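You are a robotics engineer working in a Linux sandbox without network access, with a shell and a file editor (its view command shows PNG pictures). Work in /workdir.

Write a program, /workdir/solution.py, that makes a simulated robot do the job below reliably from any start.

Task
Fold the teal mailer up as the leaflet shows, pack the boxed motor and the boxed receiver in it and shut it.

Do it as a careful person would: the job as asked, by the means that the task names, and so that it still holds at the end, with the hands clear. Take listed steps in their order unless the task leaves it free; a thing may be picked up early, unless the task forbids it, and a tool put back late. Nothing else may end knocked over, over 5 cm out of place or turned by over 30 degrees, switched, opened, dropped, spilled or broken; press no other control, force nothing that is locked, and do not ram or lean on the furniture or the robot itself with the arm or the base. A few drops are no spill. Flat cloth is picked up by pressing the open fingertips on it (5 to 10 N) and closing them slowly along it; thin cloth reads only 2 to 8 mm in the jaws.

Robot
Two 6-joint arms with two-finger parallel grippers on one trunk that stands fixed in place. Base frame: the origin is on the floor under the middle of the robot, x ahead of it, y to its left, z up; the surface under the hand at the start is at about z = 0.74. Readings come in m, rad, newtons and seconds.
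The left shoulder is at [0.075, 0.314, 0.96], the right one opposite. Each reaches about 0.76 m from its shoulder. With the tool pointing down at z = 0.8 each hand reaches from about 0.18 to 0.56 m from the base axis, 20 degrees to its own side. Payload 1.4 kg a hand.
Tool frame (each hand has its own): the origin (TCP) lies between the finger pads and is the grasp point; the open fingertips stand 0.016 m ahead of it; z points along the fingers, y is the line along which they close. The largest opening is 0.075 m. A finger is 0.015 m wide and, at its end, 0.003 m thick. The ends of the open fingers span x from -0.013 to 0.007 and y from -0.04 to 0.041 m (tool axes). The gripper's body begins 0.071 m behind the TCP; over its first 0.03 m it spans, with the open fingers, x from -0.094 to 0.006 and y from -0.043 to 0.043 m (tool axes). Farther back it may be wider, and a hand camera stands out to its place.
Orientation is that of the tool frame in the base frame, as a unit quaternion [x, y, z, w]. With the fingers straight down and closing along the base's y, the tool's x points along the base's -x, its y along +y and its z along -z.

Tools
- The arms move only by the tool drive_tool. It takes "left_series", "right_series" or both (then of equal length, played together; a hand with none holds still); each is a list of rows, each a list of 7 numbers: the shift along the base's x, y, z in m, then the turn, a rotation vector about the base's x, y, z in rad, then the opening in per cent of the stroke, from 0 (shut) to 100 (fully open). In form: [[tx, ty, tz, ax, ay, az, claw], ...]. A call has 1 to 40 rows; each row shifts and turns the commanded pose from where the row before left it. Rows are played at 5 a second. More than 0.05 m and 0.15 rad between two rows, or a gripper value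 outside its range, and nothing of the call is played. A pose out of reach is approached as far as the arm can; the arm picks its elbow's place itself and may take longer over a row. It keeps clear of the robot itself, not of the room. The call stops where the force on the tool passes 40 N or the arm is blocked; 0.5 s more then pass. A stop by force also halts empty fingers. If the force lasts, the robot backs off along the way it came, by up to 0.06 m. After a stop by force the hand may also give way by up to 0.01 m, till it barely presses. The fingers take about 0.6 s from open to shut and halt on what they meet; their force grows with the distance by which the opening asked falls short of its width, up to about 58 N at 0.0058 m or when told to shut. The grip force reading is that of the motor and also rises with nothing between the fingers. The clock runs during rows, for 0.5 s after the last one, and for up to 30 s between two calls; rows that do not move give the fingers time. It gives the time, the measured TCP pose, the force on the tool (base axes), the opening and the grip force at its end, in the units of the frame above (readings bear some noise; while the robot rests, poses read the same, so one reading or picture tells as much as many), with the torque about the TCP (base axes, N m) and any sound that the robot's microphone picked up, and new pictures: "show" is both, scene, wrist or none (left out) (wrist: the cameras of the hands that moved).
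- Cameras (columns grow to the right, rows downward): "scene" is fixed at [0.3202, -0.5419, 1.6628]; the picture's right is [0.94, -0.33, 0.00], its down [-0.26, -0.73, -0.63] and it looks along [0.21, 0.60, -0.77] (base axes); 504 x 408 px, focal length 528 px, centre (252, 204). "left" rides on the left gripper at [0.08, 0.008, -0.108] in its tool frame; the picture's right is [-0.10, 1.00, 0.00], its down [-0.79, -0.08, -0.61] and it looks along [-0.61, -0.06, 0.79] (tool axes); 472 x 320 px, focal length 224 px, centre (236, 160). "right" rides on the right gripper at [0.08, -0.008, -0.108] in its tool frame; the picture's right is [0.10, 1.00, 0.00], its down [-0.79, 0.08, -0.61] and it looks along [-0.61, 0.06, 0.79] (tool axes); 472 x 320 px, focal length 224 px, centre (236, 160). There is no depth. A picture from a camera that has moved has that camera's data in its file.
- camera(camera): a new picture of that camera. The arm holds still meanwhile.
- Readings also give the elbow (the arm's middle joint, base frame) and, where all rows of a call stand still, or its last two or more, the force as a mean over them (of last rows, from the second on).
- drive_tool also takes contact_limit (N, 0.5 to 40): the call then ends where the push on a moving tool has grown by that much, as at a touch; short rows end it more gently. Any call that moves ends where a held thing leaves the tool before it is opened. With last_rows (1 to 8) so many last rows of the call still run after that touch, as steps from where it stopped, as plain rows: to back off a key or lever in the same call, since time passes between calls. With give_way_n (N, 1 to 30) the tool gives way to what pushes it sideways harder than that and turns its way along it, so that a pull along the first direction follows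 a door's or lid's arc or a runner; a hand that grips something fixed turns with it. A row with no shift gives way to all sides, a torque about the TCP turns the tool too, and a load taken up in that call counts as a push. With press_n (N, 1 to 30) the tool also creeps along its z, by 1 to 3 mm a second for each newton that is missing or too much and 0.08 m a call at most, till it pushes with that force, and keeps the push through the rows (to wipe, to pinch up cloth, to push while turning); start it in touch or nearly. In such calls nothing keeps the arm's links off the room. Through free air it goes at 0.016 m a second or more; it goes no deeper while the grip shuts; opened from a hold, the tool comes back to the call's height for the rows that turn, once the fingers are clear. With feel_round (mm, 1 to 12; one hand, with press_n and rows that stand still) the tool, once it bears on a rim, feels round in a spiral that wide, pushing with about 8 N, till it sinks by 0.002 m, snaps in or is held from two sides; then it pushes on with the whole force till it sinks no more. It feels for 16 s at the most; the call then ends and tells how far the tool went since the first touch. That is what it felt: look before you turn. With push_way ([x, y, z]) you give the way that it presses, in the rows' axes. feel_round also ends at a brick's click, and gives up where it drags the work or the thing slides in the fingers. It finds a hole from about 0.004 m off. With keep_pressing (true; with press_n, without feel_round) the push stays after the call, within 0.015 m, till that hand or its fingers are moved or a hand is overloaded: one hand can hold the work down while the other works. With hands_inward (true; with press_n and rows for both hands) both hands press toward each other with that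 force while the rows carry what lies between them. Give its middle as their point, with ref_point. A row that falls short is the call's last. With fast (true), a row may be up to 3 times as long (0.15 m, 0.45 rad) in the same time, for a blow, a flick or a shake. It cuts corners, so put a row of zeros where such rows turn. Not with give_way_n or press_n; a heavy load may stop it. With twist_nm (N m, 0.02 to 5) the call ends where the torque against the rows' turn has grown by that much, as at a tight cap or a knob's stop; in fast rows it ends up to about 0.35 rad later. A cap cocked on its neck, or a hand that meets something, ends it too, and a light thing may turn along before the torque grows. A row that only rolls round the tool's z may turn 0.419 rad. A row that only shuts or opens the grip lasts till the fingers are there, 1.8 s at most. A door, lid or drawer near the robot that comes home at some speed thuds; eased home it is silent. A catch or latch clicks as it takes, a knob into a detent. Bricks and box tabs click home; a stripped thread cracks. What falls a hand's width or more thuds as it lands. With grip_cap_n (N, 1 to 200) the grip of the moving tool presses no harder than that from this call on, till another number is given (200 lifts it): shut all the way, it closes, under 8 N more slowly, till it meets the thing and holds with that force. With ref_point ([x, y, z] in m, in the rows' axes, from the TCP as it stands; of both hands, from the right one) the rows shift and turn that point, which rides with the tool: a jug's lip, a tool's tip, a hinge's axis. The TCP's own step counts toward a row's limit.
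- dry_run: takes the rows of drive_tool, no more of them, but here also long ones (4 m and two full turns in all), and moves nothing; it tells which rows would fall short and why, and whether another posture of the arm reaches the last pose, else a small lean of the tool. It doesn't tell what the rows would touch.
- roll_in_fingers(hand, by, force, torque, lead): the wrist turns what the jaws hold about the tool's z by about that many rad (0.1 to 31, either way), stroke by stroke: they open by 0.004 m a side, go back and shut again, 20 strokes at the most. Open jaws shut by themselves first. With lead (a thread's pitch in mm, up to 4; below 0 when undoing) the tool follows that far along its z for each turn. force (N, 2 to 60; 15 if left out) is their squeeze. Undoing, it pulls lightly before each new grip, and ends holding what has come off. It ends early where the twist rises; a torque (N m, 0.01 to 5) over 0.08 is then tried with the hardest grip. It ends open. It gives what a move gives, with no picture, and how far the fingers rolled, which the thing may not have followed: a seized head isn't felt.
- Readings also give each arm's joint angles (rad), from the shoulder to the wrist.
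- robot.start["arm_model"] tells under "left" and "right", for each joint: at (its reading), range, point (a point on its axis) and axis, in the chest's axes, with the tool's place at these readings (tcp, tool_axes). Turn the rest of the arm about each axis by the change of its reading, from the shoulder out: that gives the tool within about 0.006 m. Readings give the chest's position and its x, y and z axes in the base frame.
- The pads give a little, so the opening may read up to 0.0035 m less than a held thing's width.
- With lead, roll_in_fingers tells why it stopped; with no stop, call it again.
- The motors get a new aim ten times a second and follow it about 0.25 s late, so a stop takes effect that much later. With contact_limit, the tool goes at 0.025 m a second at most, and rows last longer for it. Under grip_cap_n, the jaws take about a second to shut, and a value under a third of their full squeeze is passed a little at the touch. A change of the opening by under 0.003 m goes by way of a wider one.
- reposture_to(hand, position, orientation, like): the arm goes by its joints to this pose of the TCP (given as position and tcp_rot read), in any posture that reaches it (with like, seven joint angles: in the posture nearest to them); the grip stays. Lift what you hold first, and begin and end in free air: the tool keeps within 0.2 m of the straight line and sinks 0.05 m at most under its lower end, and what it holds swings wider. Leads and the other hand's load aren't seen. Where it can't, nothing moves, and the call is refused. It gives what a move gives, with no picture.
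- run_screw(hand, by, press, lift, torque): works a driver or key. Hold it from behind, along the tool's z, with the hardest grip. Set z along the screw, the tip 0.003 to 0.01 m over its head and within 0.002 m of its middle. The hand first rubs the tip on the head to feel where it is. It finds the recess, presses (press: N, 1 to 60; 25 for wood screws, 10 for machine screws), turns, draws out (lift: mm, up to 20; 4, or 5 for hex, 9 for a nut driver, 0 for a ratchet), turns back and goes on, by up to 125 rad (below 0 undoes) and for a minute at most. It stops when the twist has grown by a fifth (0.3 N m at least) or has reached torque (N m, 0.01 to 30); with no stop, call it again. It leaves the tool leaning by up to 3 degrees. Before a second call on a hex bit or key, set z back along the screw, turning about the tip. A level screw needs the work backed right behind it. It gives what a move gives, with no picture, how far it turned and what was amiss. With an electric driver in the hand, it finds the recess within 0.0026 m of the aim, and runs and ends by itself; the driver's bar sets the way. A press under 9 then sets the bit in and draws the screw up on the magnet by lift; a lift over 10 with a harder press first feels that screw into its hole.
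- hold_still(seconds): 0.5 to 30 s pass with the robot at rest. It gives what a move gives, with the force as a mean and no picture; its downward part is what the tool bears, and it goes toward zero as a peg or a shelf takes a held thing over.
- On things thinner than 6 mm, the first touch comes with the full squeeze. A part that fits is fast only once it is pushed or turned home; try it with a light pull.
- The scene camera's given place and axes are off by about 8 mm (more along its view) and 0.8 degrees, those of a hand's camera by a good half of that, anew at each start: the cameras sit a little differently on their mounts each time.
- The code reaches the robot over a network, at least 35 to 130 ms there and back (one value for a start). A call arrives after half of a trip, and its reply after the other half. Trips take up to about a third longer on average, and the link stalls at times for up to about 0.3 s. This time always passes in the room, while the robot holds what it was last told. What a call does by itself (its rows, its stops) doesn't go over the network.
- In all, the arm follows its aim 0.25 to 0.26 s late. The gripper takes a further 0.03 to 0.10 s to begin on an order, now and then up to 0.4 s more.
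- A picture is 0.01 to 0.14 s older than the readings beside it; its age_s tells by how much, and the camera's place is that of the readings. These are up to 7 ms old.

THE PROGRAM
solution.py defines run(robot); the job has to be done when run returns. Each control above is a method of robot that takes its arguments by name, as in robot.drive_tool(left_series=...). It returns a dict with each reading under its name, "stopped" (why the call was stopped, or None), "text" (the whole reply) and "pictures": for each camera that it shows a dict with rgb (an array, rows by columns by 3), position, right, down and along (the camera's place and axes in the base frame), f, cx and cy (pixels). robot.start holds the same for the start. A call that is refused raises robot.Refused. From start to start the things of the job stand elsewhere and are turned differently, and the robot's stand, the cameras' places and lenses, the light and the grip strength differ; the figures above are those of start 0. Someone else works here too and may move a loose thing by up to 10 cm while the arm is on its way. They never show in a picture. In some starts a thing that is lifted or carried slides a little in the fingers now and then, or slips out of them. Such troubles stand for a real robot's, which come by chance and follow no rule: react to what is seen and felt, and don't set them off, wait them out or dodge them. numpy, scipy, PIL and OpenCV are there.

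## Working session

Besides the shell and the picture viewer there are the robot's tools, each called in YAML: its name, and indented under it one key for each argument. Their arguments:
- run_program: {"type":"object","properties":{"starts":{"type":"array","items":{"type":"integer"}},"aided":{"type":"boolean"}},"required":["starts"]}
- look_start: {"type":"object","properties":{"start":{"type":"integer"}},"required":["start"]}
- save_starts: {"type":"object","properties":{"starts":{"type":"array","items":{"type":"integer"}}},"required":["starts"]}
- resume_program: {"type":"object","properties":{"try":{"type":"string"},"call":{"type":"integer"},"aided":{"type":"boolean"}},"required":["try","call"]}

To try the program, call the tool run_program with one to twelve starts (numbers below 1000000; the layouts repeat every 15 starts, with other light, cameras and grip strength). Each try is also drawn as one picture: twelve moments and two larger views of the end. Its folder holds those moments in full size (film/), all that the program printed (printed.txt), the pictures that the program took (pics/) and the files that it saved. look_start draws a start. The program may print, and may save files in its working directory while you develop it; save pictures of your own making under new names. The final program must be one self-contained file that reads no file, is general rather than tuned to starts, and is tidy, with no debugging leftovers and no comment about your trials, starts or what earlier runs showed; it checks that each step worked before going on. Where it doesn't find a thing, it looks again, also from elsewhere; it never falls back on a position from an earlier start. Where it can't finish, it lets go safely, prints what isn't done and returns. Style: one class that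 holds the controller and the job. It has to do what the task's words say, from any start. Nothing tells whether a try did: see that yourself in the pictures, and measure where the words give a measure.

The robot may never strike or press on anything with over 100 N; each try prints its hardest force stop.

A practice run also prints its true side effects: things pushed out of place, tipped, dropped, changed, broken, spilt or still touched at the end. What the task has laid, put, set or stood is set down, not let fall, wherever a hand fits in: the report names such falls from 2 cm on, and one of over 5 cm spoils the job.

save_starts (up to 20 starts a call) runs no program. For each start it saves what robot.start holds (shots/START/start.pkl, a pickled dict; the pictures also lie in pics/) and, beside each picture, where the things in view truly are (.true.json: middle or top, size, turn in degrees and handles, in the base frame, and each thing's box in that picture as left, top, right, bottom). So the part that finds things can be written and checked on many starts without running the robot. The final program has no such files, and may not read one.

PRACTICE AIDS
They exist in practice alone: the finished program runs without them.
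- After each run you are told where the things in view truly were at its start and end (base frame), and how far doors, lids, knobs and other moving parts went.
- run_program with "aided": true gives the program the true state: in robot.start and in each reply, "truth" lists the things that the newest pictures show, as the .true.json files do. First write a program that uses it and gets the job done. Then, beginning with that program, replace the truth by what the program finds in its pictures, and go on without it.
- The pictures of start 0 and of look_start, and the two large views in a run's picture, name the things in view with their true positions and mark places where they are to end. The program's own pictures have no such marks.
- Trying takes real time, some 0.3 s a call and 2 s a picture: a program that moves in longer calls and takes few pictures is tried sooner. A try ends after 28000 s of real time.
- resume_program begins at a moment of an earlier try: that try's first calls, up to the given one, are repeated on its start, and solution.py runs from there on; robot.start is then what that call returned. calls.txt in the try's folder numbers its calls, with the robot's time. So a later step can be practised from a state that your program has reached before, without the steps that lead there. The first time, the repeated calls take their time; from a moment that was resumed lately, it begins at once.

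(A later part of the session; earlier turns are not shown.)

View /workdir/pics/a.png

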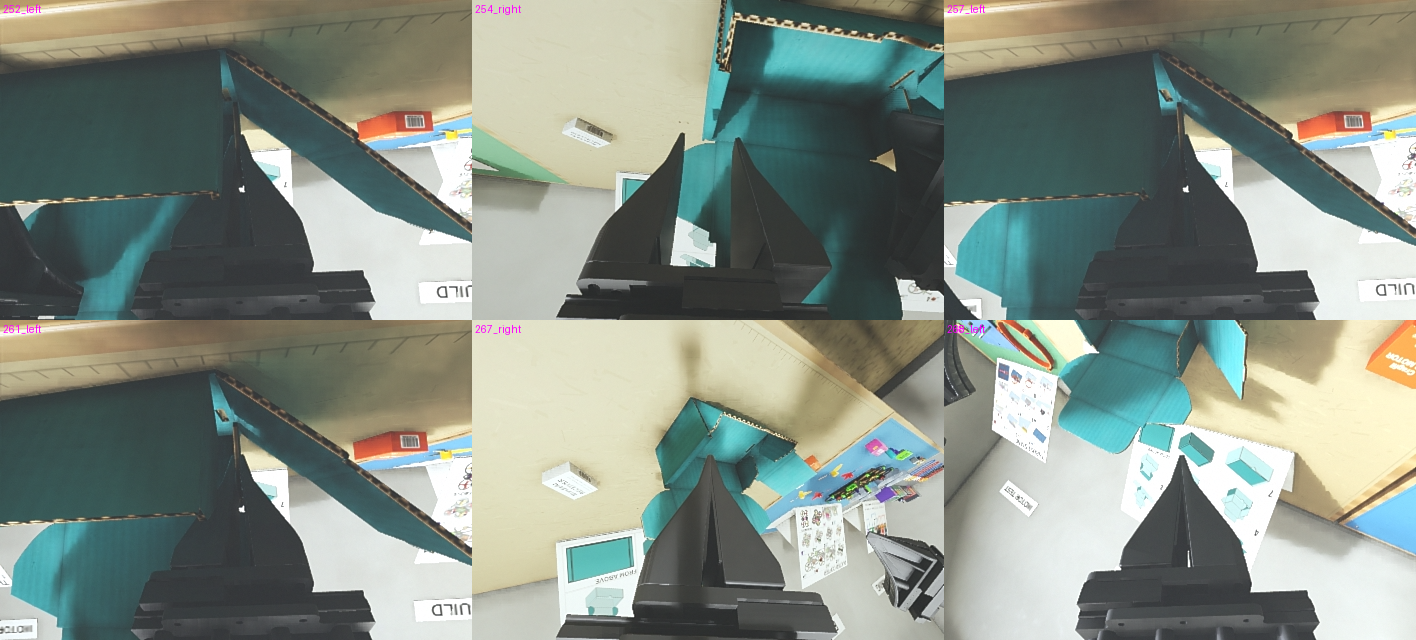

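```bash
cd /workdir; ls; ls src src/x dev; wc -l src/*.py
```

```text
dev
pics
runs
shots
solution.py
src
start0
dev:
a1.py
a2.py
a3.py
a4.py
a5.py
a6.py
a7.py
a8.py
arm.py
d1.py
d2.py
d3.py
d4.py
d5.py
d6.py
des.py
e1.py
e2.py
e3.py
e4.py
e5.py
e6.py
e7.py
ed.py
f1.py
f2.py
f3.py
fits.pkl
g1.py
g2.py
g3.py
g4.py
kin.py
l.sh
lib0.py
lib1.py
mk.sh
mont.py
o1.py
o2.py
opt.py
poses.pkl
sim.py
t1.py
util.py
v.py

src:
0_head.py
1_arm.py
2_see.py
3_cal.py
4_lay.py
5_tools.py
6_walls.py
7_sides.py
8_lid.py
9_tail.py
dev.py
ed.py
mk.py
x

src/x:
a.py
b.py
lib.py
  152 src/0_head.py
  194 src/1_arm.py
  298 src/2_see.py
  114 src/3_cal.py
   42 src/4_lay.py
   69 src/5_tools.py
  154 src/6_walls.py
  103 src/7_sides.py
   22 src/8_lid.py
    3 src/9_tail.py
  105 src/dev.py
   10 src/ed.py
   24 src/mk.py
 1290 total
```

```bash
cd /workdir/src; cat 0_head.py 1_arm.py
```

```text
"""Fold a roll-end mailer, pack two boxed parts in it and shut it.

Lengths are in mm and forces in N. The mailer's frame has its origin under the middle of its
floor, x to the right-hand wall, y to the lid and z up. Moves are written for the right hand
(side +1) and mirrored for the left one (side -1). A tool pose is that of the fingertips.
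"""
import re
from functools import partial
from types import SimpleNamespace

import cv2
import numpy as np
from scipy.ndimage import map_coordinates
from scipy.spatial.transform import Rotation

RIGHT, LEFT = 1, -1
HANDS = {RIGHT: 'right', LEFT: 'left'}
TABLE = 740.0
CARD = 3.0
TIP_AHEAD = 16.0
STROKE = 75.0
X, Y, Z = np.eye(3)
TCP = np.eye(4) - TIP_AHEAD * np.outer(np.eye(4)[2], np.eye(4)[3])
ROW_UNITS = np.array([1e3, 1e3, 1e3, 1, 1, 1])  # the robot takes rows to four decimals of m and rad

JOINTS = [0, 1, 3, 4, 5, 6]
STIFFNESS = np.array([80, 80, 80, 10, 10, 10]) * 1e3
FRICTION = np.array([4.5, 12, 9.5, 8, 7.5, 7]) * 1e-3
# Spread of the arm's errors: joint zeros, joint gains, sag, place of the base, camera mount.
ERROR_SPREAD = np.r_[[.05] * 6, [.015] * 6, .003, .003, .015, .015, [4] * 3, [.005] * 3,
                     [5] * 3, [.01] * 3]
LINK_WEIGHTS = np.triu(np.tile([1.5, 1, .5, 1.2], (4, 1))) * 9.81e-3
USUAL_POSTURE = np.array([.4, .8, 1.3, .8, 1.57, 0])
# One finger's cross-sections: distance behind the tip, least x, thickness.
FINGER = np.array([(0, -7, 2.5), (21, -26, 8), (33, -40, 13), (45, -60, 22), (54, -82, 28),
                   (63, -100, 28), (72, -100, 28)])
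FINGER_EDGES = np.array([(x, sign * np.interp(behind, FINGER[:, 0], FINGER[:, 2]), -behind)
                         for behind in range(55) for sign in (1, -1)
                         for x in np.linspace(np.interp(behind, FINGER[:, 0], FINGER[:, 1]), 6, 5)])
TIP_CORNER = np.array([5.5, 1.3, 0])

# The flat blank. Each panel: parent, direction away from its crease, place of the crease, outline.
BLANK = {
    'floor': (None, None, 0, [(-83.2, -44.5), (83.2, -44.5), (83.2, 44.5), (-83.2, 44.5)]),
    'front': ('floor', -Y, 44.5, [(80, -44.5), (-80, -44.5), (-80, -100.1), (-10.7, -100.1),
                                  (-7.6, -92.4), (0, -89.3), (7.6, -92.4), (10.7, -100.1),
                                  (80, -100.1)]),
    'back': ('floor', Y, 44.5, [(-80, 44.5), (80, 44.5), (80, 101.3), (-80, 101.3)]),
    'lid': ('back', Y, 101.3, [(-72, 101.3), (72, 101.3), (72, 187.1), (-72, 187.1)]),
    'tuck': ('lid', Y, 187.1, [(-66.4, 187.1), (66.4, 187.1), (66.4, 220), (61.8, 229.2),
                               (52, 237.5), (-52, 237.5), (-61.8, 229.2), (-66.4, 220)]),
}
for _s in HANDS:
    for _name, _parent, _crease, _outline in [
        ('front ear', 'front', 80, [(80, -98.3), (95, -97.1), (119, -82.6), (119, -52),
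                                    (115, -47.5), (80, -47.5)]),
        ('back ear', 'back', 80, [(80, 47.5), (115, 47.5), (119, 52), (119, 82.6), (95, 97.1),
                                  (80, 98.3)]),
        ('wing', 'lid', 72, [(72, 105), (78, 105.5), (88, 109.2), (98, 115.2), (109.2, 127),
                             (118.8, 141), (118.8, 164), (72, 179.3)]),
        ('outer', 'floor', 83.2, [(83.2, -45.6), (140.2, -45.6), (140.2, 45.6), (83.2, 45.6)]),
        ('top', ('outer', _s), 140.2, [(140.2, -41.6), (147.1, -41.3), (147.1, 41.3),
                                       (140.2, 41.6)]),
        ('inner', ('top', _s), 147.1, [(147.1, -41.3), (200, -38.7), (200, 38.7), (147.1, 41.3)]),
    ]:
        BLANK[_name, _s] = (_parent, _s * X, _crease, [(_s * x, y) for x, y in _outline[::_s]])
PANELS = list(BLANK)
CREASE_MOMENT = 1.4  # N mm for each mm of a crease, once it yields
BLANK_MIDDLE = np.array([0, 45., 0])

# Places over the blank's middle, and attitudes, from which the hand cameras are calibrated.
FIRST_VIEWS = [((120, -90, 130), (20, 40, 25)), ((110, -60, 80), (15, 50, 0)), ((150, -50, 70), (45, 80, 5)),
               ((120, -120, 80), (35, 15, 55)), ((130, -40, 60), (25, 45, 30))]
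CLOSE_VIEWS = [((100, -90, 90), (10, 40, 20)), ((170, -50, 45), (45, 90, 0)), ((120, -130, 50), (40, 5, 75)),
               ((90, 0, 60), (55, 85, 5)), ((90, -70, 45), (25, 20, -20)), ((110, -30, 130), (35, 50, 30)),
               ((200, -60, 60), (15, 60, 10))]


class Failed(Exception):
    """A step did not work."""


def frame(rotation=np.eye(3), place=(0, 0, 0)):
    result = np.eye(4)
    result[:3, :3], result[:3, 3] = rotation, place
    return result


def spin(vector):
    """Rotation matrix of a rotation vector."""
    return cv2.Rodrigues(np.asarray(vector, float))[0]


def turn(axis, degrees):
    return spin(np.asarray(axis) * np.radians(degrees))


def turn_between(start, end):
    """Rotation vector that takes one frame's axes to another's."""
    r = end[:3, :3] @ start[:3, :3].T
    half = np.array([r[2, 1] - r[1, 2], r[0, 2] - r[2, 0], r[1, 0] - r[0, 1]]) / 2
    sine = np.sqrt(half @ half) + 1e-12
    return half * np.arctan2(sine, (r.trace() - 1) / 2) / sine


def cross(a, b):
    return a[..., [1, 2, 0]] * b[..., [2, 0, 1]] - a[..., [2, 0, 1]] * b[..., [1, 2, 0]]


def hinge(axis, point, radians):
    rotation = spin(axis * radians)
    return frame(rotation, point - rotation @ point)


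def carry(pose, points):
    return np.asarray(points, float) @ pose[:3, :3].T + pose[:3, 3]


def nudge(pose, twist):
    """A pose shifted by twist[:3] and turned about its own origin by twist[3:]."""
    return frame(spin(twist[3:]) @ pose[:3, :3], pose[:3, 3] + twist[:3])


def twist_between(start, end):
    return np.concatenate([end[:3, 3] - start[:3, 3], turn_between(start, end)])


def attitude(tilt, heading, yaw, skew=0):
    """Axes of the right tool: its camera yawed from the front to the right, its tip tilted
    towards a heading (0 to the lid, 90 to the left), and a last turn about the closing line."""
    return (turn(turn(Z, heading) @ X, tilt) @ turn(Z, yaw + 90) @ np.diag([-1., 1, -1])
            @ turn(Y, skew))


def wrap(degrees, period=360):
    return (degrees + period / 2) % period - period / 2


class MailerJob:
    """The controller of both arms, the cameras' model of the mailer, and the job's steps."""

    def __init__(self, robot):
        self.robot = robot
        self.reading = robot.start
        self.arms = {side: self.new_arm(side) for side in HANDS}
        self.scene_error = np.zeros(6)
        self.state = np.zeros(2 + len(PANELS))
        self.spread = np.diag(np.r_[400, 400, .01, [1e-6] * (len(PANELS) - 1)])
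        self.sightings, self.blank_places, self.fingertips = [], [], {}
        self.clicked = False
        self.build_blank()

    # ---- The arms' geometry ----

    def new_arm(self, side):
        model = self.reading['arm_model'][HANDS[side]]
        chest = np.array(self.reading['chest position']) * 1e3
        axes = np.array(model['axis'])[JOINTS]
        tool = frame(Rotation.from_matrix(np.array(model['tool_axes']).T).as_matrix(),
                     np.array(model['tcp']) * 1e3 + chest) @ frame(place=TIP_AHEAD * Z)
        arm = SimpleNamespace(
            side=side, name=HANDS[side], zero=np.array(model['at'])[JOINTS], tool=tool,
            limits=np.array(model['range'])[JOINTS], axes=axes / np.linalg.norm(axes, axis=1)[:, None],
            points=np.array(model['point'])[JOINTS] * 1e3 + chest, errors=np.zeros(len(ERROR_SPREAD)),
            local=np.zeros(6), way=np.zeros(6), force=np.zeros(3))
        arm.screws = np.array([(hinge(axis, point, np.pi / 2) - hinge(axis, point, -np.pi / 2)) / 2
                               for axis, point in zip(arm.axes, arm.points)])
        arm.opening = min(STROKE, self.reading[arm.name + '_gripper_width'] * 1e3)
        self.read_arm(arm)
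        arm.aim, arm.wanted = arm.read, arm.joints
        arm.goal = self.true_pose(arm, arm.joints)
        arm.mount = np.linalg.inv(arm.read) @ self.given_camera(self.reading['pictures'][arm.name])
        return arm

    def read_arm(self, arm):
        reading = self.reading
        arm.read = frame(Rotation.from_quat(reading[arm.name + '_tcp_rot']).as_matrix(),
                         np.array(reading[arm.name + '_position']) * 1e3) @ frame(place=TIP_AHEAD * Z)
        arm.joints = self.solve(arm, arm.read, np.array(reading[arm.name + '_joint angles'])[JOINTS])[0]
        arm.width = reading[arm.name + '_gripper_width'] * 1e3

    @staticmethod
    def chain(arm, joints):
        """The ideal arm's tip pose, with a point on each joint's axis and those axes."""
        angles = (joints - arm.zero)[:, None, None]
        links = np.eye(4) + np.sin(angles) * arm.screws + (1 - np.cos(angles)) * (arm.screws @ arm.screws)
        for index in range(1, 6):
            links[index] = links[index - 1] @ links[index]
        points = (links[:, :3, :3] @ arm.points[..., None])[..., 0] + links[:, :3, 3]
        return links[5] @ arm.tool, points, (links[:, :3, :3] @ arm.axes[..., None])[..., 0]

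    def levers(self, arm, joints):
        """How the tip moves with each joint."""
        pose, points, axes = self.chain(arm, joints)
        return cross(axes, pose[:3, 3] - points)

    def solve(self, arm, target, joints):
        """The ideal arm's joint angles for a tip pose, and how far they fall short of it."""
        scale = np.r_[1, 1, 1, 200, 200, 200]
        for _ in range(50):
            pose, points, axes = self.chain(arm, joints)
            miss = twist_between(pose, target) * scale
            if np.linalg.norm(miss) < .01:
                break
            slope = np.hstack([cross(axes, pose[:3, 3] - points), 200 * axes]).T
            step = np.linalg.solve(slope.T @ slope + 10 * np.eye(6), slope.T @ miss)
            joints = joints + step * min(1, .4 / np.abs(step).max())
        return joints, np.linalg.norm(miss)

    def joint_errors(self, arm, joints, errors):
        """By how much the joints truly stand off their readings."""
        pose, points, axes = self.chain(arm, joints)
        middles = np.vstack([(points[1:4] + points[2:5]) / 2, carry(pose, (-35, 0, -130))])
        levers = np.einsum('jk,jki->ji', LINK_WEIGHTS, middles - points[1:5, None])
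        result = errors[:6] + errors[6:12] * (joints - USUAL_POSTURE)
        result[1:5] += errors[12:16] * cross(levers, axes[1:5])[:, 2]
        return result

    @staticmethod
    def base_error(errors):
        middle = frame(place=(400, 0, TABLE))
        return nudge(middle, errors[16:22]) @ np.linalg.inv(middle)

    def true_pose(self, arm, joints, errors=None):
        errors = arm.errors if errors is None else errors
        pose = self.chain(arm, joints + self.joint_errors(arm, joints, errors))[0]
        return nudge(self.base_error(errors) @ pose, arm.local)

    def joints_for(self, arm, pose, near):
        """The readings at which the tip truly has this pose."""
        ideal = np.linalg.inv(self.base_error(arm.errors)) @ nudge(pose, -arm.local)
        true, miss = self.solve(arm, ideal, near)
        joints = true - self.joint_errors(arm, true, arm.errors)
        joints = true - self.joint_errors(arm, joints, arm.errors)
        if miss > .5 or (joints < arm.limits[:, 0] + .03).any() or (joints > arm.limits[:, 1] - .03).any():
            self.log('UNREACH', arm.name, carry(np.linalg.inv(self.mailer()), pose[:3, 3]), joints, miss)  #D
            raise Failed(f'the {arm.name} hand cannot reach its place')
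        return joints

    def tip(self, side):
        """Where the fingertips are, in the mailer's frame as the right hand would have it."""
        arm = self.arms[side]
        place = self.true_pose(arm, arm.joints)[:3, 3]
        return carry(np.linalg.inv(self.mailer()), place) * (side, 1, 1)

    # ---- Motion ----

    def at(self, side, place, axes, opening=0, push=(0, 0, 0), origin=None):
        """A waypoint from its right-handed description in the mailer's (or another) frame."""
        origin = self.mailer() if origin is None else origin
        mirror = np.diag([side, 1., 1])
        pose = origin @ frame(mirror @ axes @ np.diag([1., side, 1]), mirror @ place)
        return SimpleNamespace(pose=pose, opening=opening, push=origin[:3, :3] @ mirror @ push)

    def plan(self, arm, waypoints, pace):
        """Rows through the waypoints that allow for the joints' friction and for the push."""
        steps, last = [], SimpleNamespace(pose=arm.goal, opening=arm.opening, push=arm.force)
        for number, point in enumerate(waypoints):
            twist = twist_between(last.pose, point.pose)
            length = max(np.linalg.norm(twist[:3]) / pace, np.linalg.norm(twist[3:]) / min(.12, pace / 150),
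                         np.linalg.norm(point.push - last.push) / 3, 1)
            shares = np.linspace(0, 1, int(np.ceil(length - .01)) + 1)[1:]
            if point is waypoints[-1] and np.linalg.norm(twist[:3]) / len(shares) > 8:
                shares = np.r_[shares[:-1], 1 - np.array([.4, .12, 0]) / len(shares)]
            steps += [(number, nudge(last.pose, twist * share), point.opening,
                       last.push + (point.push - last.push) * share) for share in shares]
            last = point
        after = SimpleNamespace(**vars(arm))
        rows, after.bound_for = [], []
        for number, pose, opening, push in steps:
            if pose[2, 3] < TABLE - 12:
                raise Failed('a move would go through the table')
            joints = self.joints_for(arm, pose, after.wanted)
            after.way = np.clip(after.way + (joints - after.wanted) / .002, -1, 1)
            lead = FRICTION * after.way + self.levers(arm, joints) @ push / STIFFNESS
            aim = self.chain(arm, joints + lead)[0]
            after.rows = getattr(after, 'rows', [])[:len(rows)] + [(joints, joints + lead, opening)]  #D
            tcp = after.aim @ TCP
            twist = twist_between(tcp, aim @ TCP)
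            parts = int(max(np.linalg.norm(twist[:3]) / 49, np.linalg.norm(twist[3:]) / .148)) + 1
            row = np.round(twist / ROW_UNITS / parts, 4)
            rows += [[*row, opening / STROKE * 100]] * parts
            after.bound_for += [number] * parts
            after.aim = nudge(tcp, row * ROW_UNITS * parts) @ np.linalg.inv(TCP)
            after.wanted, after.goal, after.opening, after.force = joints, pose, opening, push
        return rows, after

    def move(self, paths, pace=35, **options):
        """Take one or both hands through waypoints at `pace` mm a row."""
        plans = {side: self.plan(self.arms[side], path, pace) for side, path in paths.items()}
        count = max(len(rows) for rows, _ in plans.values())
        series = {}
        for side, (rows, after) in plans.items():
            rows += [[0] * 6 + rows[-1][6:]] * (count - len(rows))
            series[after.name + '_series'] = np.array(rows, float).tolist()
            vars(self.arms[side]).update(vars(after))
        for first in range(0, count, 40):
            self.reading = self.robot.drive_tool(
                **{name: rows[first:first + 40] for name, rows in series.items()}, **options)
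            self.calls += 1  #D
            for arm in self.arms.values():
                self.read_arm(arm)
            self.trace(paths)  #D
            self.clicked |= 'click' in self.reading['text']
            stopped = self.reading['stopped'] or ''
            if stopped or 'approached as far' in self.reading['text']:
                for side in paths:
                    self.start_afresh(self.arms[side])
                row = re.search(r'row (\d+)', self.reading['text'])
                if 'left the tool' not in stopped or not row:
                    raise Failed('an arm was stopped on its way')
                # Card that slips between the fingers ends a call too; the rest of the way still holds.
                done = first + int(row[1])
                return self.move({side: path[self.arms[side].bound_for[:done][-1]:]
                                  for side, path in paths.items()}, pace, **options)

    def steer(self, side, path, pace=6):
        """Take a hand to one waypoint after another, making up for how far it missed the last."""
        arm, extra = self.arms[side], np.zeros(3)
        for point in path:
            self.move({side: [SimpleNamespace(**{**vars(point), 'pose': frame(place=extra) @ point.pose})]}, pace)
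            extra = np.clip(extra + .7 * (point.pose - self.true_pose(arm, arm.joints))[:3, 3], -10, 10)
            if getattr(point, 'peek', None): self.log(point.peek, extra, self.peek(-side))  #D

    def wait(self, seconds):
        self.robot.hold_still(seconds=seconds)
        self.calls += 1  #D

    def start_afresh(self, arm):
        """After a stop the robot aims at where the hand is."""
        arm.aim, arm.wanted, arm.goal = arm.read, arm.joints, self.true_pose(arm, arm.joints)
        arm.way, arm.force = np.zeros(6), np.zeros(3)

    def felt(self, side):
        """The force that the tip exerts, from how far the joints trail their aims (base axes)."""
        arm = self.arms[side]
        trail = self.solve(arm, arm.aim, arm.joints)[0] - arm.joints - FRICTION * arm.way
        return np.linalg.lstsq(self.levers(arm, arm.joints) / (STIFFNESS * FRICTION)[:, None],
                               trail / FRICTION, rcond=None)[0]

    def here(self, side, shift=(0, 0, 0), opening=None):
        """The hand's present goal as a waypoint, shifted along the base's axes."""
        arm = self.arms[side]
        return SimpleNamespace(pose=frame(place=shift) @ arm.goal, push=np.zeros(3),
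                               opening=arm.opening if opening is None else opening)
```

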